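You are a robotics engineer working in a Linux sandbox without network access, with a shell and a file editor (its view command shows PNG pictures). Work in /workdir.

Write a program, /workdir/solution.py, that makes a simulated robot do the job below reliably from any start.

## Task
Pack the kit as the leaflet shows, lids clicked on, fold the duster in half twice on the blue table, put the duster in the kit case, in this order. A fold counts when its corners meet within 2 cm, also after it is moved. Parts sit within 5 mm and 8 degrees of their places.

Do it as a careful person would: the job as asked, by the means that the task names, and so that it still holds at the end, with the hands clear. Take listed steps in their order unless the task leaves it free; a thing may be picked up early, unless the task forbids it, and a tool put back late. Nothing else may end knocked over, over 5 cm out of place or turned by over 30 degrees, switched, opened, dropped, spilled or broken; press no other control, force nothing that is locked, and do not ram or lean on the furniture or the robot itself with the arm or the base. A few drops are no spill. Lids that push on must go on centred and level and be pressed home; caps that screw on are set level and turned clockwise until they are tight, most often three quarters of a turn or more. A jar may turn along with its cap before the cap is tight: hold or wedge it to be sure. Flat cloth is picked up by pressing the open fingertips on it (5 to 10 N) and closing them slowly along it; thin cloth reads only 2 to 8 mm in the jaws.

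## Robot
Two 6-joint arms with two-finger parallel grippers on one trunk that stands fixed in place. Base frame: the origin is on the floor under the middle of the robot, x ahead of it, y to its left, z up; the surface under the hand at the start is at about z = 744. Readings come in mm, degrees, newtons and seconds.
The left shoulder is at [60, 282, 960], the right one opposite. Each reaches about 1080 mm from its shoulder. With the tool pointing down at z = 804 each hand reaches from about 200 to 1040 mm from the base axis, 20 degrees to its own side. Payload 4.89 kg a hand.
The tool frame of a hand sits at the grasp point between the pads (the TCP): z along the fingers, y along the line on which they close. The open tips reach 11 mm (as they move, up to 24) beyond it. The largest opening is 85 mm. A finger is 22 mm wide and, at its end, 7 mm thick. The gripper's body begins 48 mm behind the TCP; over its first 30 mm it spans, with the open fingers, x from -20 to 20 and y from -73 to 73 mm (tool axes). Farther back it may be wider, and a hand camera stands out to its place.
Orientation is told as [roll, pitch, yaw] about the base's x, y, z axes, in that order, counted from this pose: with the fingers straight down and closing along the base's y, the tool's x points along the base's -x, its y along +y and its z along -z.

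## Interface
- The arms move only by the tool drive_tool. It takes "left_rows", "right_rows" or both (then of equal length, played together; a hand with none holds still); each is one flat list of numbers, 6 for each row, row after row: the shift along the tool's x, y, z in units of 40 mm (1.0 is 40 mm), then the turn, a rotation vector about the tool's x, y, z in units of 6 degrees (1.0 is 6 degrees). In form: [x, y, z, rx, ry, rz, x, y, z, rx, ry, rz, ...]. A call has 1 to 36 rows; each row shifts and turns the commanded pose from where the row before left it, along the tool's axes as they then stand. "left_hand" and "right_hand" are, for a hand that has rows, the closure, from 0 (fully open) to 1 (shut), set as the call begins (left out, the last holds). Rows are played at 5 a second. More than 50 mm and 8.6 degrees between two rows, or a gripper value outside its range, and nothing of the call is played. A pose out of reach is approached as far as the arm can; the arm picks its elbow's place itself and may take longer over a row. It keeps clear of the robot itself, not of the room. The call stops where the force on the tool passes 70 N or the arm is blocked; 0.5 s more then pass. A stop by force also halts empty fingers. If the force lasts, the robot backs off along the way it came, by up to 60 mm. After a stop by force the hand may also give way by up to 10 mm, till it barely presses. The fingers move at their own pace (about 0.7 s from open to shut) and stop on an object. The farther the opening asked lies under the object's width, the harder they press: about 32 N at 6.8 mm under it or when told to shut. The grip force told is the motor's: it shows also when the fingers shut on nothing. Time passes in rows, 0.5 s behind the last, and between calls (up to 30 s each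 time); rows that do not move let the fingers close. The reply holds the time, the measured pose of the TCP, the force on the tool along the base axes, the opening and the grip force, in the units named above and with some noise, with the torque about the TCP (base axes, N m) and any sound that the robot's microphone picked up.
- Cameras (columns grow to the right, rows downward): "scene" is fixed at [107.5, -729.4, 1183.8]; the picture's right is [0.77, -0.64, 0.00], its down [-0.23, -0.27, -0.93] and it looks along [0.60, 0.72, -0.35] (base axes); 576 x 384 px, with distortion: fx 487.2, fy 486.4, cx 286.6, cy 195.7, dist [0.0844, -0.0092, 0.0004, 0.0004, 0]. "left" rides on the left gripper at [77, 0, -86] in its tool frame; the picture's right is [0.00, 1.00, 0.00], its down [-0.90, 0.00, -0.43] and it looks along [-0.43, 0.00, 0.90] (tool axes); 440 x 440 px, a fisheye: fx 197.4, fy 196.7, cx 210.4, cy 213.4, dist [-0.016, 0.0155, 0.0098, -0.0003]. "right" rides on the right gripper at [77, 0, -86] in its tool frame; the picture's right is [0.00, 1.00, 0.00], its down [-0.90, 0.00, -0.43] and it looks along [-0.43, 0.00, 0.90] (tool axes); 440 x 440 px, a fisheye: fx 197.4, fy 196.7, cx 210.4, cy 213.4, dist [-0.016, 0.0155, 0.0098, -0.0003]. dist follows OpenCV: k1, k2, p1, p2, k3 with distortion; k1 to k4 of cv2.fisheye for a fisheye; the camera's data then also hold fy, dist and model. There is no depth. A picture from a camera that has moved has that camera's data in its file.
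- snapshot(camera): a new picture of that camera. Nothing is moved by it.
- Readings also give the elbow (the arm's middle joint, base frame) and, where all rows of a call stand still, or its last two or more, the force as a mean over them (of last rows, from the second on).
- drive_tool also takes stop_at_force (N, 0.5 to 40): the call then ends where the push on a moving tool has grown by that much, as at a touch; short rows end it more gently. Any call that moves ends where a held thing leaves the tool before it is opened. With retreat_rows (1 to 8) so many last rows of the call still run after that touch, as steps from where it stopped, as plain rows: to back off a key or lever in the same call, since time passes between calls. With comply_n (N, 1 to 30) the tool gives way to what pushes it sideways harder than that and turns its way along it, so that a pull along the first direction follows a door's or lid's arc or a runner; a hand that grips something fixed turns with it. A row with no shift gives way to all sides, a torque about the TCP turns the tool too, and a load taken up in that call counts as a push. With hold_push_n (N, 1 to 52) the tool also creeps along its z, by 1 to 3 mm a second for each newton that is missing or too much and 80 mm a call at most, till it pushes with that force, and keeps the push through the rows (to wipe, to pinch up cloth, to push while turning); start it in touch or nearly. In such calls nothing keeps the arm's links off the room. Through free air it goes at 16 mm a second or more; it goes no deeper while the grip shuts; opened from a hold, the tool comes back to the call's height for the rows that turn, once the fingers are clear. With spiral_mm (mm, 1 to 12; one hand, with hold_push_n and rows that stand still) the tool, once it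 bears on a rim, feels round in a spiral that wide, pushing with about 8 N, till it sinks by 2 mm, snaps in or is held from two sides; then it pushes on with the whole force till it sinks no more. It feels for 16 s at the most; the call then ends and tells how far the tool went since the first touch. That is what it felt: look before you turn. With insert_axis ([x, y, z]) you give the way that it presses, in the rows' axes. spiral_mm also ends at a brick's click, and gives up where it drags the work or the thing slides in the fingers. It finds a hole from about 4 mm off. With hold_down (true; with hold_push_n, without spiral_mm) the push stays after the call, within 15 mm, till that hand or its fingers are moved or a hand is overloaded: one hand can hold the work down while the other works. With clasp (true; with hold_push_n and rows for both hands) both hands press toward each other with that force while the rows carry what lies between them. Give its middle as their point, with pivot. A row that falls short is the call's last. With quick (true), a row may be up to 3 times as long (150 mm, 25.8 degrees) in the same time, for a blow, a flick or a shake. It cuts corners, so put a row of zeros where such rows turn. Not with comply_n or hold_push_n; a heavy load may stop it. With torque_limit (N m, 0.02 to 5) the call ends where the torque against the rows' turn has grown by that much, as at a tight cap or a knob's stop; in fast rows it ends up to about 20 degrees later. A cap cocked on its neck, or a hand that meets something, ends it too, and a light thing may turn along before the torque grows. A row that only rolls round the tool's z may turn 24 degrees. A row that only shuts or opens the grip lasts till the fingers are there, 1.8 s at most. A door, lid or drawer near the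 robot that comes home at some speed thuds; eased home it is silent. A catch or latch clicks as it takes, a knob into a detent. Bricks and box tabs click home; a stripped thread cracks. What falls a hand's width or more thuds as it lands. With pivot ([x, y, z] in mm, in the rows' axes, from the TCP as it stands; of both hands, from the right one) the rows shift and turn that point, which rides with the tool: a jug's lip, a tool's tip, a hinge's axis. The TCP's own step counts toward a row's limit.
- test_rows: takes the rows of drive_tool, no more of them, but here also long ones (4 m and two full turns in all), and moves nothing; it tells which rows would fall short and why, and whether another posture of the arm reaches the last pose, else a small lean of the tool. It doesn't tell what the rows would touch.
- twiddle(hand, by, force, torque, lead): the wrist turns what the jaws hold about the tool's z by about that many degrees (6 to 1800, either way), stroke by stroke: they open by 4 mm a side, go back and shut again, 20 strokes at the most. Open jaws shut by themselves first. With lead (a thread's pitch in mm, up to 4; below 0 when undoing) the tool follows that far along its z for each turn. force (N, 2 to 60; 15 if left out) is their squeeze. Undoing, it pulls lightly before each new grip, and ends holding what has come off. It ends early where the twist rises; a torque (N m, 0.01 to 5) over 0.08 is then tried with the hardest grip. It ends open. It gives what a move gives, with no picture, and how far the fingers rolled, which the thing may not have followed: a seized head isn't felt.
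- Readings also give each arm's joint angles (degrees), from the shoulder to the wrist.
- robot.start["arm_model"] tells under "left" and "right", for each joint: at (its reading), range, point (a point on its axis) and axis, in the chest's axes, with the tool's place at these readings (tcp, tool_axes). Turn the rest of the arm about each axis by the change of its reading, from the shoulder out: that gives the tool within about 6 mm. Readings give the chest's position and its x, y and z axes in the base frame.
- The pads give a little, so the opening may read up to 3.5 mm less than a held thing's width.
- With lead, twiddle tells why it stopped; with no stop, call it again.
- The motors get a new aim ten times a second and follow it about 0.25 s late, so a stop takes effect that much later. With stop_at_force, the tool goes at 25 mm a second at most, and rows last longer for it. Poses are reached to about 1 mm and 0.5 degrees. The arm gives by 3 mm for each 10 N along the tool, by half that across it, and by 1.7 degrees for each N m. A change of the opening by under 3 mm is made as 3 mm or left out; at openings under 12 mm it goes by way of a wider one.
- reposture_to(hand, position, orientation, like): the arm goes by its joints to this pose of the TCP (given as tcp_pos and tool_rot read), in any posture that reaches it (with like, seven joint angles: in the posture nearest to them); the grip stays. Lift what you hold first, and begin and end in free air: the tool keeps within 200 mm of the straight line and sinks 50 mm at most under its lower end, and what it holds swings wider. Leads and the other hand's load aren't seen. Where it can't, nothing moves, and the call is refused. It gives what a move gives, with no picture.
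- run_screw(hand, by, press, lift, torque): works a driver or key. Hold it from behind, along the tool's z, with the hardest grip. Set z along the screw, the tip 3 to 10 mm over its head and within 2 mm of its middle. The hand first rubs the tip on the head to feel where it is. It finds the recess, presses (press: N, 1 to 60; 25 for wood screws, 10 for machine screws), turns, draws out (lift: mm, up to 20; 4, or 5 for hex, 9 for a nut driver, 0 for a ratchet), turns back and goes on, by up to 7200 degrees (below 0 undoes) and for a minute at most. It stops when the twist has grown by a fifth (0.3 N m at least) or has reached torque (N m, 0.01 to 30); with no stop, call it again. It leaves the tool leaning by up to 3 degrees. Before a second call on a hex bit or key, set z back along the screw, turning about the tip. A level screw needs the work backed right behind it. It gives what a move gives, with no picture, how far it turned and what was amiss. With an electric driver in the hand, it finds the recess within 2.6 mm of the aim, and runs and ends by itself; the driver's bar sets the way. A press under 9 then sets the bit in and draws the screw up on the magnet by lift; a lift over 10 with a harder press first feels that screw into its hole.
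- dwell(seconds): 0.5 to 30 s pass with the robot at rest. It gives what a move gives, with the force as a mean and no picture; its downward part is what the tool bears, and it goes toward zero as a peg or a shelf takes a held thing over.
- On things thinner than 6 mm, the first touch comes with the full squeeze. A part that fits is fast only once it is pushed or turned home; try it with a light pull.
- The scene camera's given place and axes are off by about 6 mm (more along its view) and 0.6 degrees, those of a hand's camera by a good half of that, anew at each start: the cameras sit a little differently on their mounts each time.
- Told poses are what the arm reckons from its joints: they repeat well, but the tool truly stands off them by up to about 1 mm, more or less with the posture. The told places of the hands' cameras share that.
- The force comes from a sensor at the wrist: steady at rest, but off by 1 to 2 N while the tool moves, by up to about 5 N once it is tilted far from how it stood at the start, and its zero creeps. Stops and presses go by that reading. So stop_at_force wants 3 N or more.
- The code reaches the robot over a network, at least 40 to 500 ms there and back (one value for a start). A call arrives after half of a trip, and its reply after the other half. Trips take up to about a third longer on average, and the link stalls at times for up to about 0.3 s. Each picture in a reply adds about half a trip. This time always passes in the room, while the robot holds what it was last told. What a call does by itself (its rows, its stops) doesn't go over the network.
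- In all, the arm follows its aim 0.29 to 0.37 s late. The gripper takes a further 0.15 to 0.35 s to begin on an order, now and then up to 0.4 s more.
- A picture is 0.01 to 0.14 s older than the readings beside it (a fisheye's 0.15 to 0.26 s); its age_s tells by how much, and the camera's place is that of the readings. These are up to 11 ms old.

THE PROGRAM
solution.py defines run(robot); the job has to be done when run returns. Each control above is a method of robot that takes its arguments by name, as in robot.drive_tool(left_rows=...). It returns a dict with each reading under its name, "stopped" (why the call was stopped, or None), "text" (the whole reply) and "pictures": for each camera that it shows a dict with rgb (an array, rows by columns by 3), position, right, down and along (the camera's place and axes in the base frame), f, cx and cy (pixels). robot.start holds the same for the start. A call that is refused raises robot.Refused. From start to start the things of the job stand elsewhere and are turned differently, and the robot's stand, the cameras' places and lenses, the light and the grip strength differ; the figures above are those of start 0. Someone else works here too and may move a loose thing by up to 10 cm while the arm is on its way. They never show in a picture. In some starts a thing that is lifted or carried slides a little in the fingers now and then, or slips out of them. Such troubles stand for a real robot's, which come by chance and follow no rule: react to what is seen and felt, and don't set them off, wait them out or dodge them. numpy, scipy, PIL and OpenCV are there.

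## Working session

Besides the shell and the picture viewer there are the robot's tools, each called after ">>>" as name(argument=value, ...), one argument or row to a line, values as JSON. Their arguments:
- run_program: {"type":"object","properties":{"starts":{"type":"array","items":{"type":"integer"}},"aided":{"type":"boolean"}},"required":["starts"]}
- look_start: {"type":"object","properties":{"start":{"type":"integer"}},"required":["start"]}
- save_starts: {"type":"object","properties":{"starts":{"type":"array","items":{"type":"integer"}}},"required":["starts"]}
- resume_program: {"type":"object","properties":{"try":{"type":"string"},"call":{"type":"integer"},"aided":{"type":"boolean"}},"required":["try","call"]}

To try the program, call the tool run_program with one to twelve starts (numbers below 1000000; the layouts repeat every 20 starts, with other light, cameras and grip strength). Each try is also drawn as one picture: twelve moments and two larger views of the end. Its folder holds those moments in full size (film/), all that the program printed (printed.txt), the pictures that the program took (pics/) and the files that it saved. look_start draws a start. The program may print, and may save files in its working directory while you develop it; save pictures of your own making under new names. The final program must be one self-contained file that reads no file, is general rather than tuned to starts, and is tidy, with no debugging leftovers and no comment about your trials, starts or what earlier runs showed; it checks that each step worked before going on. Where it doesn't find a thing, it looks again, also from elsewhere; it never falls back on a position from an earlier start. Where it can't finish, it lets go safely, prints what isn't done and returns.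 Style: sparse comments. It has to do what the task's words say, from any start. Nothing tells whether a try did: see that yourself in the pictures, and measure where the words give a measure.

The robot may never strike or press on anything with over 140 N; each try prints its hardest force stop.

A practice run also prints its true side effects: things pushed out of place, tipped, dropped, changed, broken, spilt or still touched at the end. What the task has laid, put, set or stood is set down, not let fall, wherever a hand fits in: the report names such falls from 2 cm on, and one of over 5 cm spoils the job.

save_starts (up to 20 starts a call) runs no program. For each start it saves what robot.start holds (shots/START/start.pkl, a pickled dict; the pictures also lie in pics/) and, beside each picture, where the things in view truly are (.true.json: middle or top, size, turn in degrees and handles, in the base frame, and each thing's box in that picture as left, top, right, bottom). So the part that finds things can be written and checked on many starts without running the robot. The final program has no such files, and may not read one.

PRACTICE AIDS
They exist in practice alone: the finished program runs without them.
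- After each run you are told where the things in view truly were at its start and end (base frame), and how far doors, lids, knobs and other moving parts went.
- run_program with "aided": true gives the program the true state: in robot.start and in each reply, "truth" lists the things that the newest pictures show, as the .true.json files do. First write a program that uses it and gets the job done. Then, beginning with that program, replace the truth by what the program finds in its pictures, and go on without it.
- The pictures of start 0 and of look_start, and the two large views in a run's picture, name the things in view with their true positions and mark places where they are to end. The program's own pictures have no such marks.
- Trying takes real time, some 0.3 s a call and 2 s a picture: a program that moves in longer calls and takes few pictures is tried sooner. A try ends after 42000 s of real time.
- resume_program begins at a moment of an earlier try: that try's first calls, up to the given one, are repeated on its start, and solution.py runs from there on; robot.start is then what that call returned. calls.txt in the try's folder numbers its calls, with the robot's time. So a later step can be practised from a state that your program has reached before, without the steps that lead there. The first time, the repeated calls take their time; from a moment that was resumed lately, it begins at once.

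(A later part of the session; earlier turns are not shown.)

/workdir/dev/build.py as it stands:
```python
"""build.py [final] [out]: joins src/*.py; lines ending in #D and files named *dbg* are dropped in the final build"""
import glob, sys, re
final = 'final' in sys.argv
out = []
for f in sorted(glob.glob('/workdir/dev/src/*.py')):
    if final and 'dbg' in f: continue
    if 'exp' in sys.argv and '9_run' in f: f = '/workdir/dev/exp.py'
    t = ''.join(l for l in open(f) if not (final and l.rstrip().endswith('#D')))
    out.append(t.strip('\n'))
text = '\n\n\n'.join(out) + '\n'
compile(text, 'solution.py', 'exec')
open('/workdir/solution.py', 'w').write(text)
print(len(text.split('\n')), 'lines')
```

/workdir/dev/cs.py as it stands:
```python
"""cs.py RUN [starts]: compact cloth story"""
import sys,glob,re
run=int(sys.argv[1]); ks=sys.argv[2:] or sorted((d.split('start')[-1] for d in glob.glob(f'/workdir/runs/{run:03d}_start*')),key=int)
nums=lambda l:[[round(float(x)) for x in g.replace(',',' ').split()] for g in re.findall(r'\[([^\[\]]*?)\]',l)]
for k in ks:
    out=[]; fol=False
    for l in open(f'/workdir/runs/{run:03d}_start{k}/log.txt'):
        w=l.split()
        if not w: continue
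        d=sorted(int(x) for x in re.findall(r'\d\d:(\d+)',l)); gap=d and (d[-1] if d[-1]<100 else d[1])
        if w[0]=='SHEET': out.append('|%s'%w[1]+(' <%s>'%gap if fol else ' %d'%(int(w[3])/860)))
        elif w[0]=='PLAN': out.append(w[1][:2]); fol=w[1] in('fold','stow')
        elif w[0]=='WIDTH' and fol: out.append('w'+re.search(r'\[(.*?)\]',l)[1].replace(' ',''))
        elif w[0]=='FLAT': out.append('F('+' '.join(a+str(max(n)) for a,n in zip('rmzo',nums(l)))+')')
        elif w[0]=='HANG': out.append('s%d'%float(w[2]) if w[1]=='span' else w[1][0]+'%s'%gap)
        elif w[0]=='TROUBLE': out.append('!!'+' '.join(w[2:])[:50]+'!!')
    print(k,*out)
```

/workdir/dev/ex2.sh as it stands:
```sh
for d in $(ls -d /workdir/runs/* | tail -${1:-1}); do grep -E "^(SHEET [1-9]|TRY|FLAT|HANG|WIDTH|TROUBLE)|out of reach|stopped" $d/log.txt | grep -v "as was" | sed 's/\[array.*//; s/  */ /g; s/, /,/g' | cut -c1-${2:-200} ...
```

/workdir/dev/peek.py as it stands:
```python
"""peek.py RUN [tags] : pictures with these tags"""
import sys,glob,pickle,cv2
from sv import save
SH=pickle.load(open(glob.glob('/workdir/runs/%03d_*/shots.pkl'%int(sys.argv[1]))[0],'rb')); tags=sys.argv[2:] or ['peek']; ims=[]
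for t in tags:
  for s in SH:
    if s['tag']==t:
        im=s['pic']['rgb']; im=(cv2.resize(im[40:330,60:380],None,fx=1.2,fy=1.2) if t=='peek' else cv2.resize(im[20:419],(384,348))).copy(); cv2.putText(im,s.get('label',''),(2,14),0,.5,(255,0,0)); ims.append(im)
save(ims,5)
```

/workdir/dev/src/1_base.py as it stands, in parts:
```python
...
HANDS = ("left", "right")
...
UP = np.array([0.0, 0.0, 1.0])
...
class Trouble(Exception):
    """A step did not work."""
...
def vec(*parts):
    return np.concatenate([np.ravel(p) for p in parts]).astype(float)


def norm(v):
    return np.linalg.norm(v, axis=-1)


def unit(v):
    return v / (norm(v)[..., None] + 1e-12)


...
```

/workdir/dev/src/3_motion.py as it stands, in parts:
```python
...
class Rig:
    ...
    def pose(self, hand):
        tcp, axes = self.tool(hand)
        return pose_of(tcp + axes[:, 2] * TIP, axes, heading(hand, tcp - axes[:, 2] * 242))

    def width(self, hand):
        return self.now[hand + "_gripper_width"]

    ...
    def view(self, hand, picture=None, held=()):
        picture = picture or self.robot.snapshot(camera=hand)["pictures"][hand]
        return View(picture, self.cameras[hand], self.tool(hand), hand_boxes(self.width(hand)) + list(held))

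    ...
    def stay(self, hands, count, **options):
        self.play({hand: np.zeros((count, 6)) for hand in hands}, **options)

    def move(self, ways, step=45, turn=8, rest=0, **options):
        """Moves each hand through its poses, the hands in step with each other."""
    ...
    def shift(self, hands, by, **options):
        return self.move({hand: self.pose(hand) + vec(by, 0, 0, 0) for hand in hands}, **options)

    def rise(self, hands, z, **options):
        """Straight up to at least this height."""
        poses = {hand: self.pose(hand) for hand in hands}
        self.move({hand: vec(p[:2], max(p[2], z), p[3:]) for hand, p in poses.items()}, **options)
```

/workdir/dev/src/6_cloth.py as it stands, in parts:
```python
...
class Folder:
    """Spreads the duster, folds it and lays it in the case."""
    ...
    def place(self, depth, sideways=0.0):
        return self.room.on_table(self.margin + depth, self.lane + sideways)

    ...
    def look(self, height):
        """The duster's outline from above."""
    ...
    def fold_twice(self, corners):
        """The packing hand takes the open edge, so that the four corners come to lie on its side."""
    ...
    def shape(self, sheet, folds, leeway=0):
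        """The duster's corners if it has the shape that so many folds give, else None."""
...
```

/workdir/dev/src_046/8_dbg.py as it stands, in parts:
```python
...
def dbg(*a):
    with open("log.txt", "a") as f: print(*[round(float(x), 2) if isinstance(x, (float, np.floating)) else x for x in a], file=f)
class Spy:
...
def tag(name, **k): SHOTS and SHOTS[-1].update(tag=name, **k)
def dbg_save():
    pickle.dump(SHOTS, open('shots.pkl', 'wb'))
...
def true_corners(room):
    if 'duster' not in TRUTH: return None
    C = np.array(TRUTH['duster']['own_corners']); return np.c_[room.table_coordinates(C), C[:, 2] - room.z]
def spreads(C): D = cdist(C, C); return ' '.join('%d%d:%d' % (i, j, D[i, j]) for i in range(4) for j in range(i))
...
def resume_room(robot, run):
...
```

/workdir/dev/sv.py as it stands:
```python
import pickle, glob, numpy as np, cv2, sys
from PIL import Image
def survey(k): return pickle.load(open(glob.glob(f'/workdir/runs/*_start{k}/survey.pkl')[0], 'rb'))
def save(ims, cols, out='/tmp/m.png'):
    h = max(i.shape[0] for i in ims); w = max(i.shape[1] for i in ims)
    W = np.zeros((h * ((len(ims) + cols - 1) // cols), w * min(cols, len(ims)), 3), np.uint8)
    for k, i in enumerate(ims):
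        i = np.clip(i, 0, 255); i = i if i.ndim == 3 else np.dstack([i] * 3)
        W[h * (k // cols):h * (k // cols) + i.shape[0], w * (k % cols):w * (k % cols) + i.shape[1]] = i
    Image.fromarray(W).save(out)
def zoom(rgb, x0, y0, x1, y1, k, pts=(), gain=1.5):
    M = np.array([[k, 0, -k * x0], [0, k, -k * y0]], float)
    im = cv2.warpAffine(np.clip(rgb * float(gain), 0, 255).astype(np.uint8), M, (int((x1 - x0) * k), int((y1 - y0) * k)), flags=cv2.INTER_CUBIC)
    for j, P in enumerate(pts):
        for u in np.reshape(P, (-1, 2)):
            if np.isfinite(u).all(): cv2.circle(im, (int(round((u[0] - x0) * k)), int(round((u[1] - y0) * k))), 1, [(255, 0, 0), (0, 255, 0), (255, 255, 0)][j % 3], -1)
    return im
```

```bash
cd /workdir && python3 dev/cs.py 46 | grep -o "^[0-9]* \|fo w[0-9.,]* h[0-9]* |[0-9]* <[0-9]*>" | tr '\n' ' '; echo; cat dev/dry.py; grep -E "^(TRY|HANG|WIDTH|SHEET)" runs/047_start72/log.txt | cut -c1-220; for k in 86 87 91; do grep -E "^    [0-9]" runs/057_start$k/log.txt | tail -1 | cut -c1-12; grep -B3 -m1 "SHEET 0" runs/057_start$k/log.txt | grep -E "^    [0-9]" | tail -1 | cut -c1-12; done
```

```text
72  fo w2.3,2.3 h9 |7 <7> fo w3.2,2.3 h82 |8 <41> 73  fo w2.9,2.4 h7 |6 <2> fo w3.2,6.7 h23 |7 <6> 74  75  fo w2.3,2.3 h6 |6 <7> fo w4.2,6.1 h19 |7 <16> 76  fo w2.3,2.3 h26 |9 <23> fo w4.3,2.0 h23 |10 <29> 77  fo w2.8,2.4 h10 |7 <8> fo w4.8,2.4 h18 |8 <25> fo w2.8,2.4 h6 |15 <5> 78  fo w2.4,2.8 h16 |5 <19> fo w5.6,3.6 h20 |6 <24> 79  fo w2.2,2.2 h23 |12 <19> fo w3.3,3.3 h53 |13 <20> 80  fo w2.7,2.4 h13 |4 <9> fo w5.3,6.0 h17 |5 <9> 84  fo w2.4,2.9 h16 |5 <3> fo w3.2,2.9 h23 |6 <27> 85  fo w3.0,2.3 h19 |8 <4> fo w4.2,5.7 h14 |9 <12> 101  
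"""dry.py RUN K SHEET.. : runs solution.run on a kinematic stand-in that replays the given 'sheet' pictures (catches exceptions only)"""
import sys, os; sys.path[:0]=['/workdir']
import solution as S; from solution import *
run_,k=int(sys.argv[1]),int(sys.argv[2]); SH=pickle.load(open('/workdir/runs/%03d_start%d/shots.pkl'%(run_,k),'rb'))
sheets=[s for s in SH if s['tag']=='sheet']; seq=[sheets[int(a)] for a in sys.argv[3:]]
d='/tmp/dry_start%d'%k; os.makedirs(d,exist_ok=True); os.chdir(d); open('log.txt','w')
class Fake:
    Refused=RuntimeError
    def __init__(s): s.start=s.r=dict(seq[0]['now'],text='',stopped=None); s.cur=seq[0]
    def dwell(s,**k): return s.r
    def snapshot(s,camera):
        if sys._getframe(3).f_code.co_name=='look' and seq: s.cur=seq.pop(0)
        return dict(pictures={camera:s.cur['pic']},truth=list(s.cur['T'].values()))
    def drive_tool(s,**k):
        r=s.r=dict(s.r,stopped=None,text=''); touch='stop_at_force' in k
        for h in HANDS:
            if h+'_rows' not in k: continue
            rows=np.reshape(k[h+'_rows'],(-1,6)); assert len(rows)<=36 and norm(rows[:,:3]).max()<1.25*(1+2*k.get('quick',0)) and norm(rows[:,3:]).max()<1.433*(1+2*k.get('quick',0)),rows
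            p=vec(r[h+'_tcp_pos']); F=np.diag([-1.,1,-1]); R=Rotation.from_euler('xyz',r[h+'_tool_rot'],degrees=True).as_matrix()@F
            for q in rows[:6 if touch else None]: p=p+R@q[:3]*40; R=R@spin(q[3:]*6)
            r[h+'_tcp_pos']=p.round(1).tolist(); r[h+'_tool_rot']=Rotation.from_matrix(R@F).as_euler('xyz',degrees=True).round(1).tolist()
            if h+'_hand' in k: r[h+'_gripper_width']=max(85*(1-k[h+"_hand"]),5.5)
            r[h+'_force']=r[h+'_mean force']=[0,0,k.get('hold_push_n',0)]
        r['time']+=len(rows)/5+.8
        if touch: r.update(stopped='touch',text='as was asked')
        return r
S.run(Fake()); os.system('grep -c . log.txt; grep TROUBLE log.txt | head -5; grep -E "^    [0-9]" log.txt | tail -1 | cut -c1-20')
TRY order=[['left'],['right']]
SHEET 0 True 43545 [[36, 296, 2], [38, 294, 5], [44, -1, 4], [37, 0, 2]] 10:4 20:296 21:294 30:296 31:293 32:7 0.51
HANG pinched 0 tip 59.75 [[53, 294, 2], [54, 292, 6], [61, 2, 4], [54, 2, 2]] 10:4 20:291 21:289 30:291 31:289 32:7
HANG pinched 0 tip 14.62 [[42, 277, 2], [38, 257, 6], [50, 14, 4], [43, 14, 2]] 10:20 20:262 21:243 30:262 31:243 32:7
WIDTH [5.3, 3.7]
HANG hang 129.0 tip 169.4 [[-92, 173, 37], [-102, 175, 54], [-76, 177, 42], [-85, 175, 36]] 10:19 20:16 21:28 30:7 31:24 32:10
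SHEET 1 True 22544 [[13, 114, 4], [24, 109, 10], [22, 114, 2], [16, 118, 3]] 10:13 20:9 21:9 30:4 31:13 32:7 0.27
    981.5 r 
    499.4 le
    1518.7 r
    317.9 le
    859.9 r 
    374.4 le
```

```bash
cd /workdir && awk '/^SHEET 4/,/^SHEET 5/' runs/057_start91/log.txt | cut -c1-260 | sed 's/  */ /g'; cat dev/src/4_room.py | sed -n 1,184p
```

```text
SHEET 4 True 43559 [[92, 245, 2], [90, -54, 6], [87, -58, 3], [91, 241, 0]] 10:299 20:303 21:5 30:4 31:295 32:299 0.53
SHAPE 1 [145.95 298.59 145.44 302.07] [0.99 0.99 1. 1.01] [ 2.95 11.42 5.22 5.12] [149.37 304.17] 293.73
PLAN fold [ 765.58 34.84 748.08 -178.79 -17.75 -0.38] [670.57 32.82 748.08 1.21 17.75 0.38] 52.01
 618.1 left_hand=0.55 right_han=0.55 l [773.1, 34.6, 919.5] [-0.4, -17.7, -178.4] F[0.1, -0.2, 0.1] w37.9 r [662.9, 32.2, 921.9] [0.0, -17.9, 1.4] F[-0.8, 0.3, 0.2] w37.6
 620.5 l [772.9, 34.6, 789.3] [-0.1, -17.9, -178.9] F[-0.5, -0.8, 0.5] w37.9 r [663.3, 32.4, 788.8] [0.0, -17.8, 0.9] F[-0.5, 0.5, 0.4] w37.6
 623.0 stop_at_f=3.00 l [772.8, 34.5, 773.8] [-0.1, -17.9, -178.9] F[-0.3, -0.7, 1.5] w37.9 stopped in row 9 (left hand): the force on the tool changed by as much as was asked; the commanded pose now li
 625.4 stop_at_f=3.00 r [663.6, 32.8, 774.9] [0.0, -17.8, 0.9] F[-0.5, 0.2, 1.1] w37.6 stopped in row 8 (right hand): the force on the tool changed by as much as was asked; the commanded pose now l
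 627.0 hold_push=8.37 l [772.5, 34.4, 773.5] [-0.1, -17.6, -178.9] F[1.4, 1.1, 7.2] w38.4 r [664.4, 32.8, 774.4] [0.1, -17.8, 0.9] F[-2.6, 0.2, 8.7] w37.9
 628.6 hold_push=8.37 l [772.5, 34.3, 773.4] [-0.1, -17.5, -178.9] F[1.2, 1.0, 8.8] w38.4 r [664.5, 32.8, 774.4] [0.1, -17.8, 0.9] F[-2.9, 0.0, 8.7] w37.9
 630.2 hold_push=8.37 left_hand=0.61 right_han=0.61 l [772.5, 34.2, 774.0] [0.1, -17.6, -178.9] F[-0.3, -0.3, 9.1] w32.9 r [664.5, 33.0, 775.1] [0.2, -18.0, 0.9] F[0.6, 1.0, 7.8] w32.4
 632.2 hold_push=8.37 left_hand=0.68 right_han=0.68 l [772.5, 34.1, 774.1] [-0.1, -17.4, -178.8] F[0.6, 0.3, 8.7] w27.1 r [665.0, 32.2, 775.4] [-0.2, -18.0, 1.0] F[-1.2, -0.7, 8.2] w26.8
 634.4 hold_push=8.37 left_hand=0.75 right_han=0.75 l [772.7, 34.1, 774.4] [-0.2, -17.8, -178.8] F[0.6, -0.6, 9.4] w20.4 r [664.4, 32.9, 775.4] [0.0, -18.0, 0.9] F[-0.9, 0.0, 7.7] w17.6
 636.0 hold_push=8.37 left_hand=0.82 right_han=0.82 l [772.7, 34.3, 774.6] [-0.1, -17.4, -178.8] F[-0.2, -0.7, 8.6] w14.4 r [664.9, 32.6, 775.5] [-0.2, -18.2, 1.0] F[-1.1, -0.7, 8.0] w14.4
 638.6 hold_push=8.37 left_hand=1.00 right_han=1.00 l [772.4, 33.9, 774.2] [0.1, -17.4, -178.9] F[-0.9, -0.2, 10.1] w3.6 r [665.2, 32.5, 775.6] [0.0, -18.1, 0.9] F[-1.4, -0.3, 9.5] w1.9
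 640.0 l [771.7, 34.5, 783.1] [-0.1, -17.7, -178.8] F[-0.1, -1.1, -0.3] w3.6 r [664.7, 32.5, 784.8] [0.0, -17.9, 0.9] F[-0.6, 0.2, -1.2] w1.9
WIDTH [3.6, 1.9]
 641.4 l [773.1, 34.9, 790.0] [-0.1, -17.7, -178.8] F[-0.5, -0.6, -0.7] w3.6 r [663.3, 32.3, 790.7] [0.0, -17.9, 1.4] F[-0.8, 0.2, -0.4] w1.9
 643.8 stop_at_f=3.00 l [772.5, 34.9, 775.0] [0.0, -17.7, -178.8] F[-1.0, -0.6, 1.8] w3.6 stopped in row 9 (left hand): the force on the tool changed by as much as was asked; the commanded pose now li
 646.1 stop_at_f=3.00 r [663.4, 32.7, 776.4] [0.0, -17.9, 1.4] F[-0.8, 0.4, 1.9] w1.9 stopped in row 9 (right hand): the force on the tool changed by as much as was asked; the commanded pose now l
 647.8 hold_push=7.61 l [772.1, 34.9, 774.7] [0.0, -17.4, -178.8] F[1.0, 0.4, 6.7] w3.6 r [664.4, 32.5, 775.7] [0.0, -18.0, 1.4] F[-2.3, 1.0, 6.4] w1.9
 649.4 hold_push=7.61 l [772.0, 34.8, 774.7] [0.0, -17.4, -178.8] F[1.6, 0.3, 7.3] w3.6 r [664.5, 32.6, 775.7] [0.0, -18.0, 1.3] F[-1.9, 0.1, 6.5] w1.9
 651.1 hold_push=7.61 left_hand=0.83 right_han=0.83 l [771.7, 34.9, 774.8] [-0.2, -17.5, -178.8] F[-0.5, -0.5, 9.4] w14.4 r [664.4, 33.1, 776.0] [0.0, -18.0, 1.4] F[-2.6, 0.8, 8.3] w15.1
 653.4 hold_push=7.61 left_hand=0.65 right_han=0.65 l [771.6, 34.7, 774.0] [-0.1, -17.5, -178.8] F[-2.2, -0.3, 9.8] w29.5 r [664.8, 32.5, 775.1] [0.0, -18.0, 1.4] F[-2.7, 1.1, 7.0] w29.5
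 655.8 hold_push=7.61 left_hand=0.48 right_han=0.48 l [771.3, 34.3, 772.1] [-0.2, -17.3, -178.7] F[0.1, 0.1, 8.0] w44.9 r [665.5, 32.7, 772.5] [0.3, -18.1, 1.3] F[-1.7, 1.2, 6.4] w45.1
 657.4 l [770.8, 34.8, 798.9] [-0.1, -17.4, -178.8] F[-0.3, -0.6, -0.5] w44.4 r [665.2, 32.5, 799.4] [0.2, -18.1, 1.3] F[-1.4, 0.5, -0.4] w44.4
 658.8 l [771.1, 34.7, 921.1] [-0.1, -17.4, -178.8] F[-0.1, -0.3, -0.4] w44.4 r [665.5, 32.5, 921.9] [0.2, -18.1, 1.3] F[-0.7, 0.5, -0.3] w44.4
TROUBLE duster the fingers missed the duster, or a layer of it
 660.6 left_hand=0.41 right_han=0.41 l [771.1, 34.7, 921.2] [-0.1, -17.4, -178.8] F[-0.1, -0.3, -0.2] w50.4 r [665.6, 32.5, 922.3] [0.2, -18.1, 1.3] F[-0.4, 0.5, -0.5] w50.4
 661.6 l [771.1, 34.7, 921.2] [-0.1, -17.4, -178.8] F[-0.1, -0.2, -0.2] w50.4 r [665.6, 32.5, 922.3] [0.2, -18.1, 1.3] F[-0.6, 0.3, -0.5] w50.4
 667.3 left_hand=0.00 right_han=0.00 l [637.6, 478.6, 992.9] [-0.2, 0.1, -0.1] F[0.0, 0.1, -0.1] w85.2 r [766.4, 39.0, 951.4] [-0.2, 0.3, 5.4] F[-0.7, 0.3, 0.7] w85.2
 #48 right
SHEET 5 True 42968 [[87, 236, 2], [91, -50, 6], [89, -54, 3], [94, 243, 0]] 10:286 20:290 21:5 30:10 31:293 32:297 0.52
class Room:
    """Where the table, the case and the loose parts are."""

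    def __init__(self, rig):
        self.rig, self.z, self.size = rig, 744.0, 1.0
        self.spots, self.packed = {}, []
        views = [rig.view(hand, rig.robot.start["pictures"][hand]) for hand in HANDS]
        for v in views:
            v.camera.learn_tint([v])
        self.find_table(views)

    def on_table(self, depth, sideways):
        return self.front + depth * self.inward + sideways * left_of(self.inward)

    def table_coordinates(self, xy):
        return (xy[..., :2] - self.front) @ np.stack([self.inward, left_of(self.inward)], 1)

    def in_case(self, *local):
        return self.case[:2] + spin(0, 0, self.case[2])[:2, :2] @ vec(*local) * self.size

    def case_coordinates(self, xy):
        return (xy[..., :2] - self.case[:2]) @ spin(0, 0, self.case[2])[:2, :2]

    def gap_to_case(self, xy):
        return norm(np.maximum(abs(self.case_coordinates(xy)) - CASE.half * self.size, 0))

    def obstacles(self, but=None):
        """Points of all that stands on the table, with their heights over it."""
        points = [at_height(self.cells[self.yellow][::3], 50.0), at_height(self.cells[self.gap_to_back < 0][::23], 80.0),
                  at_height(self.cells[self.gap_to_case(self.cells) == 0][::5], DECK * self.size)]
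        for part in PARTS.values():
            spot = self.spots.get(part.name)
            if part.name in self.packed:
                spot = Spot(self.in_case(part.along, ROW), self.case[2], 0, part.seat * self.size)
            if spot and part is not but:
                points.append(part.shape.cloud(self.size, spot.yaw, spot.tilt)[::4] + vec(spot.xy, spot.floor))
        return np.vstack(points)

    def find_table(self, views):
        points = grid((100, -1100), (1500, 1100), 4)
        blue = mean_seen(mosaic(views, "table", at_height(points, self.z))) > 0.5
        top = largest(ndimage.binary_opening(blue, iterations=3))
        if top.sum() < 5000:
            raise Trouble("the blue table is not in view")
        centre, sides, angle = cv2.minAreaRect(points[top].astype(np.float32))
        self.inward = toward(wrap(angle, 0, 90))
        self.depth, self.length = sorted(sides)
        self.front = centre - self.inward * self.depth / 2

    def fit_front_edge(self, views):
        sideways = np.linspace(-0.45, 0.45, 80)[:, None] * self.length
        along = np.tile(vec(left_of(self.inward), 0), (80, 1))

        def model(x):
            points = at_height(self.on_table(x[0] - np.radians(x[1]) * sideways, sideways), self.z)
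            return [Outline(v, points, along, "case") for v in views]

        x, share = fit(model, (0, 0), (20, 2), (8, 5, 3, 2))
        if share > 0.4:
            self.front, self.inward = self.on_table(x[0], 0), toward(bearing(self.inward) + x[1])

    def park(self, hand):
        home = vec(430, 640 * SIDE[hand], self.z + 310, 0, 0, 0)
        if norm(self.rig.pose(hand) - home) > 10:
            here = self.rig.pose(hand)
            self.rig.move({hand: [vec(here[:2], max(here[2], self.z + 200), here[3:]), home]})

    def overview(self, attempt=0):
        """Pictures of the whole table, from other places at each attempt."""
        views = []
        for depth, sideways in ((190, 500), (360, 330), (190, 160)):
            depth, sideways = depth - 40 * (attempt % 3), sideways + 60 * (attempt % 2)
            self.rig.travel({hand: vec(self.on_table(depth, sideways * SIDE[hand]), self.z + 270, 0, 0, 0)
                             for hand in HANDS}, grip=85, rest=1)
            views += [self.rig.view(hand) for hand in HANDS]
        return views

    def wells(self, view, case, size, z):
        """The rims of the wells that are still empty."""
        return [trace(view, p.well, vec(case[:2], z) + spin(0, 0, case[2]) @ vec(p.along, ROW, DECK) * size, case[2], size)
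                for p in PARTS.values() if p.well and p.name not in self.packed]

    def calibrate(self, views, reaches):
        """Fits the case, the table's height and the cameras' mounts to the wells and the finger pads."""
        cameras = list(self.rig.cameras.values())

        def model(x):
            cameras[0].error, cameras[1].error = x[5:11], x[11:]
            return [o for v in views for o in self.wells(v, x[:3], x[3] / 100, x[4]) + [pad_outline(v)]]

        x, share = fit(model, vec(self.case, self.size * 100, self.z, *[c.error for c in cameras]),
                       (8, 8, 3, 3, 8) + 2 * (2, 2, 2, 0.4, 0.4, 0.4), reaches)
        self.case, self.size, self.z = x[:3], x[3] / 100, x[4]
        dbg("calibrate", x, share)  #D
        return share

    def survey(self, attempt):
        """Finds the case and, with it, how the cameras sit."""
        views = self.overview(attempt)
        for camera in self.rig.cameras.values():
            own = [v for v in views if v.camera is camera]
            camera.error = np.zeros(6)
            camera.learn_tint(own)
            find_pads(own)
        found = search_case(views, self.on_table(self.depth / 2, 0), self.z + DECK, np.arange(0.9, 1.28, 0.04))
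        self.size = found[3]
        self.case = max((vec(found[:2], found[2] + turn) for turn in (0, 90, 180, 270)), key=lambda case: fit(
            lambda x: [o for v in views for o in self.wells(v, x[:3], x[3] / 100, x[4])],
            vec(case, self.size * 100, self.z), (8, 8, 3, 3, 8), (6, 4, 2.5))[1])
        hand = self.packer = min(HANDS, key=lambda h: distance(h, self.case))
        self.calibrate(views, (6, 4, 2.5, 1.5))
        self.park(OTHER[hand])
        row, close = self.in_case(0, ROW - 20), []
        for turn in (-75, 0, 75):
            self.rig.move({hand: vec(row, self.z + 140, bearing(self.inward) + turn, 0, 0)}, rest=1)
            close.append(self.rig.view(hand))
        if self.calibrate(views + close, (5, 3, 2, 1.5, 1.5)) < 0.6 or not self.track_case(close):
            raise Trouble("the wells of the case were not found")
        self.find_table(views)
        self.fit_front_edge(views)
        self.find_parts(views)

    def track_case(self, views, reaches=(6, 4, 2.5, 1.5)):
        def model(x):
            return [o for v in views for o in self.wells(v, x, self.size, self.z)
                    + [trace(v, CASE, vec(x[:2], self.z), x[2], self.size)]]

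        case, share = fit(model, self.case, (4, 4, 2), reaches)
        dbg("track", case - self.case, share)  #D
        if share > 0.45:
            self.case = case
        return share > 0.45

    def look_again(self, attempt, lost=None):
        views = self.overview(attempt)
        found = search_case(views, self.case[:2], self.z + DECK * self.size, [self.size])
        self.case = vec(found[:2], wrap(found[2], self.case[2], 90))
        self.track_case(views)
        places, found = self.find_parts(views)
        if lost:
            self.find_lost(views, lost, places, found)

    def check_case(self):
        """Makes sure that the case still stands where it stood."""
        hand, yaw = self.packer, heading(self.packer, self.case)
        self.rig.move({hand: vec(self.case[:2] + 85 * toward(yaw), self.z + 220, yaw, 0, 0)}, grip=85, rest=1)
        if not self.track_case([self.rig.view(hand)]):
            self.look_again(0)

    def find_lost(self, views, part, places, found):
        """Looks for a part that may have fallen over, or into the case."""
        local = grid(-CASE.half, CASE.half, 4).reshape(-1, 2)
        inside = self.case[:2] + local @ spin(0, 0, self.case[2])[:2, :2].T * self.size
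        taken = np.array([(0, 9999)] + [(PARTS[name].along, ROW) for name in self.packed])
        deck = (local[:, 1] > TRAY[1] + TRAY_HALF[1]) & (cdist(local, taken).min(1) > 28)
        tray = (abs(local - TRAY) < TRAY_HALF - 8).all(1)
        options = [match for tilt in ([0] if part.shape is LID else [0, 90])
                   for where, floor in ((places, 0.0), (inside[tray], TRAY_FLOOR), (inside[deck], DECK - 2))
                   for match in matches(views, part, where, self.z, self.size, tilt, floor * self.size)]
        options = [(spot, score) for spot, score in options if score > 0.36 and not any(
            name != part.name and norm(other.xy - spot.xy) < 30 and rival > score for name, (other, rival) in found.items())]
        dbg_lost(self, part, options)  #D
        if not options:
            raise Trouble(f"the {part.name} was not found")
        self.spots[part.name] = max(options, key=lambda o: o[1] - min(o[0].floor / 20, 0.4))[0]

    def find_parts(self, views):
        """Maps the bare table and the duster, and finds the loose parts."""
        cells = grid((0, -self.length / 2), (self.depth, self.length / 2), 3)
        self.cells = self.on_table(cells[..., :1], cells[..., 1:])
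        points = at_height(self.cells, self.z)
        blue = mosaic(views, "table", points)
        self.bare = np.nan_to_num(blue).max(0) > 0.6
        self.yellow = largest((mean_seen(mosaic(views, "yellow", points)) > 0.4) & ~self.bare)
        outside = self.gap_to_case(self.cells) > 6
        thick = ndimage.distance_transform_edt(~self.bare & ~self.yellow & outside) > 14
        self.gap_to_back = 3 * (ndimage.distance_transform_edt(~thick) - 14)
        inside = (cells[..., 0] > 8) & (abs(cells[..., 1]) < self.length / 2 - 30) & (self.gap_to_back > 12)
        loose = [p for p in PARTS.values() if p.name not in self.packed]
        places = self.cells[(mean_seen(blue, unseen=1) < 0.4) & inside & outside]
        found = search_parts(views, loose, places, self.z, self.size)
        self.spots = {name: spot for name, (spot, _) in found.items()}
        dbg_parts(self, views)  #D
        return places, found
```

```bash
cd /workdir && cp -r dev/src dev/src_057
cat > dev/exp.py <<'E'
def job():
    L = open('/workdir/dev/queue.txt').read().strip().split('\n'); open('/workdir/dev/queue.txt', 'w').write('\n'.join(L[1:] or L)); dbg('TRY', L[0]); return eval('dict(%s)' % L[0])
class F(Folder):
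    def peek(self, hand, label):
        self.rig.view(hand); tag('peek', label=label); C = true_corners(self.room); dbg('HANG', label, C.round().astype(int).tolist(), spreads(C))
    def pinch(self, poses, width, force, thickness, slowly):
        rig, J, room = self.rig, self.J, self.room
        out = unit(poses['right'][:2] - poses['left'][:2])
        rig.move({'right': vec(poses['right'][:2] + 75 * out, room.z + 30, poses['right'][3], -25 * out)}, grip=85)
        got = Folder.pinch(self, {'left': poses['left']}, width, 7, 0, True)
        self.peek('right', 'pinched')
        for z, more in J['lifts']:
            rig.move({'left': vec(got['left'][:2], room.z + z, got['left'][3], got['left'][4:] + more * out)}, step=6, turn=3, rest=2)
            self.peek('right', 'z%d/%d' % (z, more))
        raise Trouble('end')
def run(robot):
    robot = Spy(robot)
    try:
        room = resume_room(robot, 46); f = F(room); rig = room.rig; f.J = job(); f.middle = f.place(117); f.length = 294
        f.fold_twice(f.shape(f.look(180), 1, 20)); f.shape(f.look(180), 2, 20)
    except Trouble as t:
        dbg('TROUBLE', t)
    finally:
        dbg_save()
E
echo "lifts=[(20,0),(30,0),(30,12),(45,0),(60,0),(80,0),(100,0)]" > dev/queue.txt
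python3 dev/build.py exp && python3 dev/dry.py 46 72 7 8
```

```text
1708 lines
42
TROUBLE end
    1036.8 l [661.6,
```

>>> resume_program(
  try="046_start72",
  call=364,
  aided=true,
)

```text
start 72: the program ran to its end; ended at 1053 s after 29 calls; force stops 0; side effects: kit cloth is still touched; picture: runs/058_start72/film.png
truly, at the start (base frame, mm): kit case middle [756.0, -90.0, 745.0], turned -144.0 degrees; cleaner bottle middle [614.0, 278.0, 777.0], turned 52.0 degrees; suede brush middle [744.0, 566.0, 749.0], turned 68.0 degrees; brown cream jar middle [639.0, 149.0, 752.0], turned -116.0 degrees; black cream jar middle [541.0, 294.0, 752.0], turned 170.0 degrees; bottle cap middle [500.0, 533.0, 744.0], turned 34.0 degrees; brown jar lid middle [632.0, 441.0, 739.0], turned 56.0 degrees; black jar lid middle [536.0, 385.0, 739.0], turned 42.0 degrees; duster middle [885.0, 431.0, 753.0], its own corners [[797.0, 468.0, 743.0], [870.0, 416.0, 738.0], [848.0, 374.0, 738.0], [907.0, 542.0, 734.0]], 25% lying open; blue table top [866.0, 133.0, 733.0], turned -84.0 degrees; kit case top [730.0, -55.0, 737.0], turned -144.0 degrees
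truly, at the end (base frame, mm): kit case middle [757.0, -88.0, 745.0], turned -144.0 degrees; cleaner bottle middle [891.0, -107.0, 787.0], turned 63.0 degrees; suede brush middle [735.0, -219.0, 758.0], turned 36.0 degrees; brown cream jar middle [842.0, -144.0, 761.0], turned -98.0 degrees; black cream jar middle [787.0, -181.0, 761.0], turned -120.0 degrees; bottle cap middle [891.0, -107.0, 825.0], turned 12.0 degrees; brown jar lid middle [842.0, -144.0, 779.0], turned 110.0 degrees; black jar lid middle [787.0, -181.0, 779.0], turned 99.0 degrees; duster middle [620.0, 256.0, 770.0], its own corners [[554.0, 351.0, 734.0], [556.0, 348.0, 737.0], [589.0, 156.0, 736.0], [583.0, 153.0, 734.0]], 30% lying open; blue table top [866.0, 133.0, 733.0], turned -84.0 degrees; kit case top [732.0, -53.0, 737.0], turned -144.0 degrees
```

```bash
cd /workdir && sh dev/ex2.sh 1; cd dev && python3 peek.py 58
```

```text
TRY lifts=[(20,0),(30,0),(30,12),(45,0),(60,0),(80,0),(100,0)]
WIDTH [2.8]
HANG pinched [[55,294,2],[56,292,6],[61,2,4],[54,2,2]] 10:4 20:291 21:289 30:291 31:289 32:7
HANG z20/0 [[55,294,2],[57,291,6],[61,3,4],[54,2,2]] 10:5 20:290 21:288 30:291 31:289 32:7
HANG z30/0 [[56,292,2],[58,288,6],[62,5,4],[55,5,2]] 10:5 20:286 21:283 30:286 31:283 32:7
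HANG z30/12 [[56,290,2],[59,287,5],[63,8,4],[56,8,2]] 10:4 20:281 21:279 30:281 31:279 32:7
HANG z45/0 [[59,285,2],[61,282,6],[67,12,4],[60,10,2]] 10:5 20:273 21:270 30:274 31:271 32:7
HANG z60/0 [[64,277,2],[65,273,5],[73,19,4],[66,18,2]] 10:4 20:257 21:254 30:258 31:255 32:7
HANG z80/0 [[67,265,2],[69,263,5],[82,31,4],[75,30,2]] 10:4 20:234 21:232 30:235 31:233 32:7
HANG z100/0 [[75,248,2],[76,245,5],[87,50,4],[81,48,2]] 10:4 20:198 21:194 30:200 31:196 32:6
TROUBLE end
```

View /tmp/m.png

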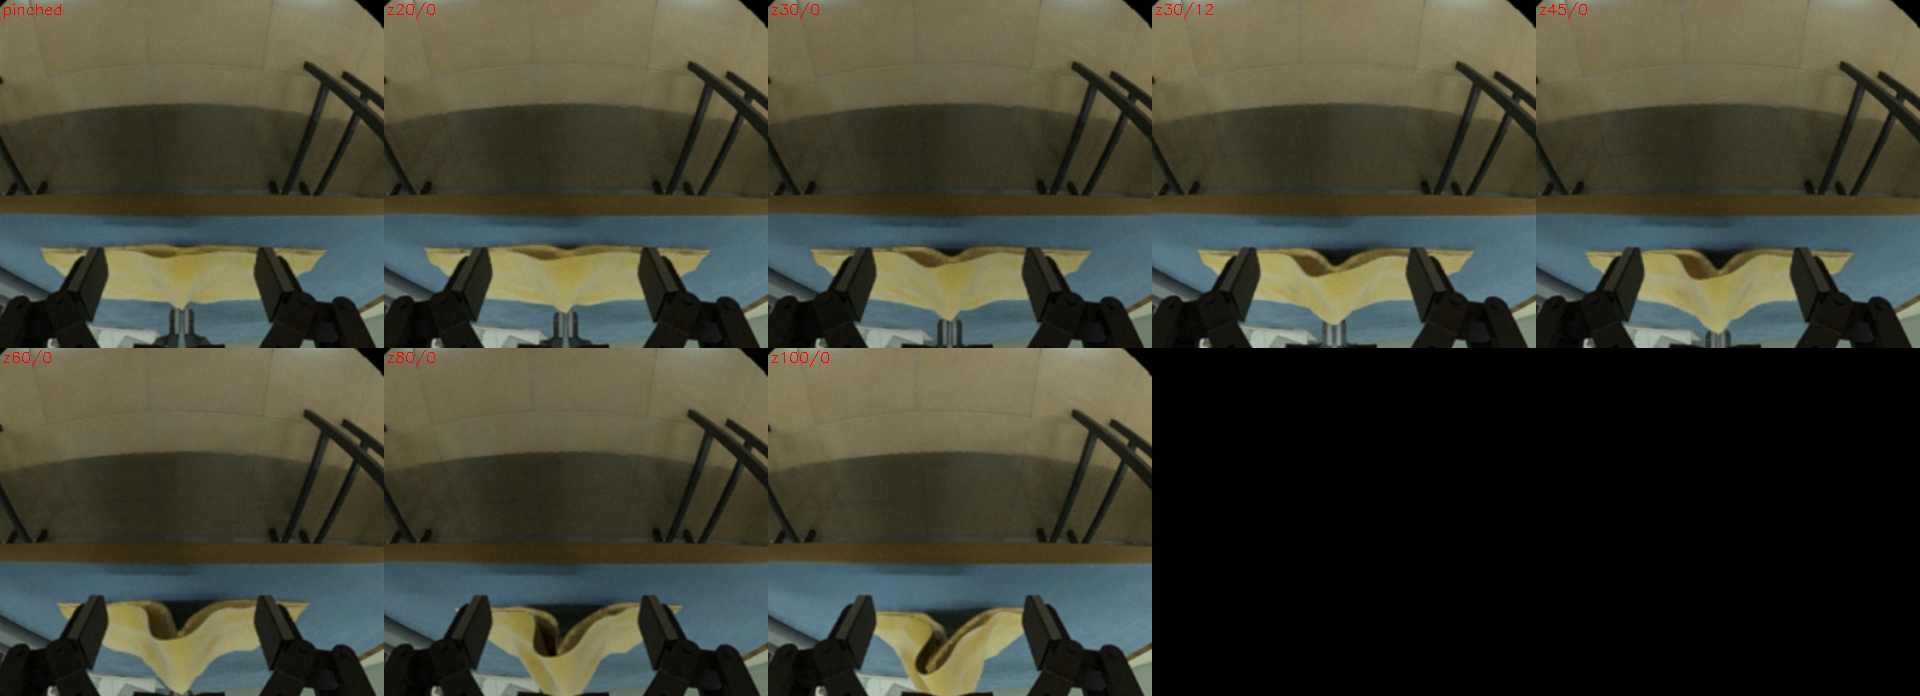

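```bash
cd /workdir && python3 - <<'E'
t=open('dev/exp.py').read()
a=t.index("    def pinch(self"); b=t.index("def run(robot)")
t=t[:a]+'''    def pinch(self, poses, width, force, thickness, slowly):
        rig, J, room = self.rig, self.J, self.room
        got = Folder.pinch(self, {'left': poses['left']}, width, 7, 0, True)
        rig.rise(['left'], room.z + J['z'], step=8)
        rig.move({'right': poses['right'] + vec(0, 0, 60, 0, 0, 0)}, grip=J['w']); self.peek('right', 'arch')
        if J.get('force'):
            Folder.pinch(self, {'right': poses['right']}, J['w'], J['force'], 0, True)
        else:
            rig.move({'right': poses['right'] + vec(0, 0, J.get('h', 5) + 0.19 * norm(poses['right'][4:]), 0, 0, 0)}, step=10)
            for opening in range(J['w'] - 10, 12, -10): rig.stay(['right'], 1, grip=opening)
            rig.stay(['right'], 3, grip=0); rig.shift(['right'], 10 * UP)
        self.peek('right', 'pinched'); dbg('WIDTH', [rig.width(h) for h in HANDS])
        return {hand: rig.pose(hand) for hand in HANDS}
'''+t[b:]
open('dev/exp.py','w').write(t)
E
printf "z=35,w=34,force=7\nz=45,w=60\nz=45,w=34,force=5\nz=35,w=38,force=4\n" > dev/queue.txt; cp dev/queue.txt /tmp/q
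python3 dev/build.py exp && python3 dev/dry.py 46 72 7 8 &&  python3 dev/dry.py 46 72 7 8; cp /tmp/q dev/queue.txt
```

```text
1711 lines
60
    1074.4 left_hand
58
    1068.4 left_hand
```

>>> resume_program(
  try="046_start72",
  call=364,
  aided=true,
)

```text
start 72: the program ran to its end; ended at 1087 s after 36 calls; force stops 0; side effects: none; picture: runs/059_start72/film.png
truly, at the start (base frame, mm): kit case middle [756.0, -90.0, 745.0], turned -144.0 degrees; cleaner bottle middle [614.0, 278.0, 777.0], turned 52.0 degrees; suede brush middle [744.0, 566.0, 749.0], turned 68.0 degrees; brown cream jar middle [639.0, 149.0, 752.0], turned -116.0 degrees; black cream jar middle [541.0, 294.0, 752.0], turned 170.0 degrees; bottle cap middle [500.0, 533.0, 744.0], turned 34.0 degrees; brown jar lid middle [632.0, 441.0, 739.0], turned 56.0 degrees; black jar lid middle [536.0, 385.0, 739.0], turned 42.0 degrees; duster middle [885.0, 431.0, 753.0], its own corners [[797.0, 468.0, 743.0], [870.0, 416.0, 738.0], [848.0, 374.0, 738.0], [907.0, 542.0, 734.0]], 25% lying open; blue table top [866.0, 133.0, 733.0], turned -84.0 degrees; kit case top [730.0, -55.0, 737.0], turned -144.0 degrees
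truly, at the end (base frame, mm): kit case middle [757.0, -88.0, 745.0], turned -144.0 degrees; cleaner bottle middle [891.0, -107.0, 787.0], turned 63.0 degrees; suede brush middle [735.0, -219.0, 758.0], turned 36.0 degrees; brown cream jar middle [842.0, -144.0, 761.0], turned -98.0 degrees; black cream jar middle [787.0, -181.0, 761.0], turned -120.0 degrees; bottle cap middle [891.0, -107.0, 825.0], turned 12.0 degrees; brown jar lid middle [842.0, -144.0, 779.0], turned 110.0 degrees; black jar lid middle [787.0, -181.0, 779.0], turned 99.0 degrees; duster middle [601.0, 261.0, 737.0], its own corners [[508.0, 219.0, 737.0], [514.0, 221.0, 743.0], [518.0, 219.0, 734.0], [509.0, 222.0, 736.0]], 27% lying open; blue table top [866.0, 133.0, 733.0], turned -84.0 degrees; kit case top [732.0, -53.0, 737.0], turned -144.0 degrees
```

>>> resume_program(
  try="046_start72",
  call=364,
  aided=true,
)

```text
start 72: the program ran to its end; ended at 1096 s after 34 calls; force stops 0; side effects: none; picture: runs/060_start72/film.png
truly, at the start (base frame, mm): kit case middle [756.0, -90.0, 745.0], turned -144.0 degrees; cleaner bottle middle [614.0, 278.0, 777.0], turned 52.0 degrees; suede brush middle [744.0, 566.0, 749.0], turned 68.0 degrees; brown cream jar middle [639.0, 149.0, 752.0], turned -116.0 degrees; black cream jar middle [541.0, 294.0, 752.0], turned 170.0 degrees; bottle cap middle [500.0, 533.0, 744.0], turned 34.0 degrees; brown jar lid middle [632.0, 441.0, 739.0], turned 56.0 degrees; black jar lid middle [536.0, 385.0, 739.0], turned 42.0 degrees; duster middle [885.0, 431.0, 753.0], its own corners [[797.0, 468.0, 743.0], [870.0, 416.0, 738.0], [848.0, 374.0, 738.0], [907.0, 542.0, 734.0]], 25% lying open; blue table top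 [866.0, 133.0, 733.0], turned -84.0 degrees; kit case top [730.0, -55.0, 737.0], turned -144.0 degrees
truly, at the end (base frame, mm): kit case middle [757.0, -88.0, 745.0], turned -144.0 degrees; cleaner bottle middle [891.0, -107.0, 787.0], turned 63.0 degrees; suede brush middle [735.0, -219.0, 758.0], turned 36.0 degrees; brown cream jar middle [842.0, -144.0, 761.0], turned -98.0 degrees; black cream jar middle [787.0, -181.0, 761.0], turned -120.0 degrees; bottle cap middle [891.0, -107.0, 825.0], turned 12.0 degrees; brown jar lid middle [842.0, -144.0, 779.0], turned 110.0 degrees; black jar lid middle [787.0, -181.0, 779.0], turned 99.0 degrees; duster middle [607.0, 253.0, 737.0], its own corners [[518.0, 203.0, 736.0], [526.0, 203.0, 742.0], [535.0, 193.0, 734.0], [518.0, 206.0, 734.0]], 27% lying open; blue table top [866.0, 133.0, 733.0], turned -84.0 degrees; kit case top [732.0, -53.0, 737.0], turned -144.0 degrees
```

>>> resume_program(
  try="046_start72",
  call=364,
  aided=true,
)

```text
start 72: the program ran to its end; ended at 1084 s after 35 calls; force stops 0; side effects: none; picture: runs/061_start72/film.png
truly, at the start (base frame, mm): kit case middle [756.0, -90.0, 745.0], turned -144.0 degrees; cleaner bottle middle [614.0, 278.0, 777.0], turned 52.0 degrees; suede brush middle [744.0, 566.0, 749.0], turned 68.0 degrees; brown cream jar middle [639.0, 149.0, 752.0], turned -116.0 degrees; black cream jar middle [541.0, 294.0, 752.0], turned 170.0 degrees; bottle cap middle [500.0, 533.0, 744.0], turned 34.0 degrees; brown jar lid middle [632.0, 441.0, 739.0], turned 56.0 degrees; black jar lid middle [536.0, 385.0, 739.0], turned 42.0 degrees; duster middle [885.0, 431.0, 753.0], its own corners [[797.0, 468.0, 743.0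], [870.0, 416.0, 738.0], [848.0, 374.0, 738.0], [907.0, 542.0, 734.0]], 25% lying open; blue table top [866.0, 133.0, 733.0], turned -84.0 degrees; kit case top [730.0, -55.0, 737.0], turned -144.0 degrees
truly, at the end (base frame, mm): kit case middle [757.0, -88.0, 745.0], turned -144.0 degrees; cleaner bottle middle [891.0, -107.0, 787.0], turned 63.0 degrees; suede brush middle [735.0, -219.0, 758.0], turned 36.0 degrees; brown cream jar middle [842.0, -144.0, 761.0], turned -98.0 degrees; black cream jar middle [787.0, -181.0, 761.0], turned -120.0 degrees; bottle cap middle [891.0, -107.0, 825.0], turned 12.0 degrees; brown jar lid middle [842.0, -144.0, 779.0], turned 110.0 degrees; black jar lid middle [787.0, -181.0, 779.0], turned 99.0 degrees; duster middle [605.0, 255.0, 738.0], its own corners [[511.0, 214.0, 734.0], [527.0, 204.0, 742.0], [531.0, 196.0, 734.0], [520.0, 201.0, 736.0]], 28% lying open; blue table top [866.0, 133.0, 733.0], turned -84.0 degrees; kit case top [732.0, -53.0, 737.0], turned -144.0 degrees
```

```bash
cd /workdir && sh dev/ex2.sh 3
```

```text
TRY z=35,w=34,force=7
 1017.0 hold_push=6.34 l [661.5,261.0,759.2] [0.1,17.5,6.8] F[-0.1,0.3,6.0] w38.4 left hand out of reach,approached as far as the arm can: row 2 (row 2: the arm would meet the robot's body; s
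 1018.3 hold_push=6.34 l [661.4,260.8,759.2] [0.1,17.4,6.8] F[0.9,2.0,6.2] w38.4 left hand out of reach,approached as far as the arm can: row 1 (row 1: the arm would meet the robot's body; s
WIDTH [2.8]
HANG arch [[57,289,2],[59,287,6],[64,6,4],[57,6,2]] 10:4 20:283 21:281 30:283 31:281 32:7
WIDTH [3.9]
HANG pinched [[49,276,2],[50,270,5],[60,15,4],[54,14,2]] 10:6 20:261 21:255 30:262 31:256 32:6
WIDTH [2.8,3.9]
HANG hang 129.0 tip 169.25 [[-94,179,36],[-93,189,42],[-71,186,40],[-83,180,34]] 10:11 20:24 21:22 30:11 31:15 32:14
SHEET 1 True 22512 [[14,122,5],[20,123,11],[24,121,2],[15,125,4]] 10:8 20:10 21:10 30:3 31:8 32:9 0.27
TRY z=45,w=60
 1016.9 hold_push=6.42 l [661.5,261.4,759.1] [-0.1,17.4,6.8] F[0.7,1.7,3.9] w38.4 left hand out of reach,approached as far as the arm can: row 1 (row 1: the arm would meet the robot's body; s
 1018.3 hold_push=6.42 l [661.3,261.4,759.0] [-0.1,17.1,6.8] F[1.1,2.0,6.4] w38.4 left hand out of reach,approached as far as the arm can: row 2 (row 2: the arm would meet the robot's body; s
 1030.1 hold_push=6.42 left_hand=0.82 l [661.8,261.2,760.5] [0.1,17.2,6.9] F[0.5,1.4,6.8] w14.5 left hand out of reach,approached as far as the arm can: row 1 (row 1: the arm would meet the robot's bo
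 1032.2 hold_push=6.42 left_hand=1.00 l [661.8,260.8,760.5] [0.1,17.0,6.9] F[-1.4,1.7,6.6] w3.2 left hand out of reach,approached as far as the arm can: row 2 (row 2: the arm would meet the robot's bo
WIDTH [2.8]
HANG arch [[60,285,2],[61,283,6],[67,12,4],[59,10,2]] 10:4 20:273 21:271 30:274 31:272 32:8
HANG pinched [[47,265,2],[49,261,5],[46,47,6],[46,34,2]] 10:5 20:218 21:214 30:231 31:227 32:13
WIDTH [2.8,3.9]
HANG hang 129.0 tip 168.47 [[-107,178,52],[-111,192,59],[-95,177,65],[-99,181,49]] 10:15 20:17 21:22 30:8 31:18 32:17
SHEET 1 True 22911 [[22,105,4],[30,104,10],[38,93,2],[22,108,2]] 10:10 20:19 21:15 30:3 31:11 32:21 0.27
TRY z=45,w=34,force=5
 1017.0 hold_push=6.24 l [661.4,260.8,759.3] [-0.1,17.4,6.6] F[1.0,2.4,6.1] w38.4 left hand out of reach,approached as far as the arm can: row 2 (row 2: the arm would meet the robot's body; s
WIDTH [2.8]
HANG arch [[56,283,2],[57,280,5],[67,11,4],[60,9,2]] 10:4 20:273 21:269 30:274 31:271 32:7
WIDTH [3.9]
HANG pinched [[52,274,2],[49,263,6],[53,29,4],[48,28,2]] 10:11 20:244 21:233 30:246 31:235 32:5
WIDTH [2.8,3.9]
HANG hang 129.0 tip 169.21 [[-105,187,40],[-113,180,67],[-89,182,54],[-106,178,51]] 10:29 20:21 21:27 30:14 31:17 32:17
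SHEET 1 True 23456 [[16,117,2],[31,105,10],[34,97,2],[24,103,4]] 10:20 20:26 21:12 30:15 31:9 32:12 0.28
```

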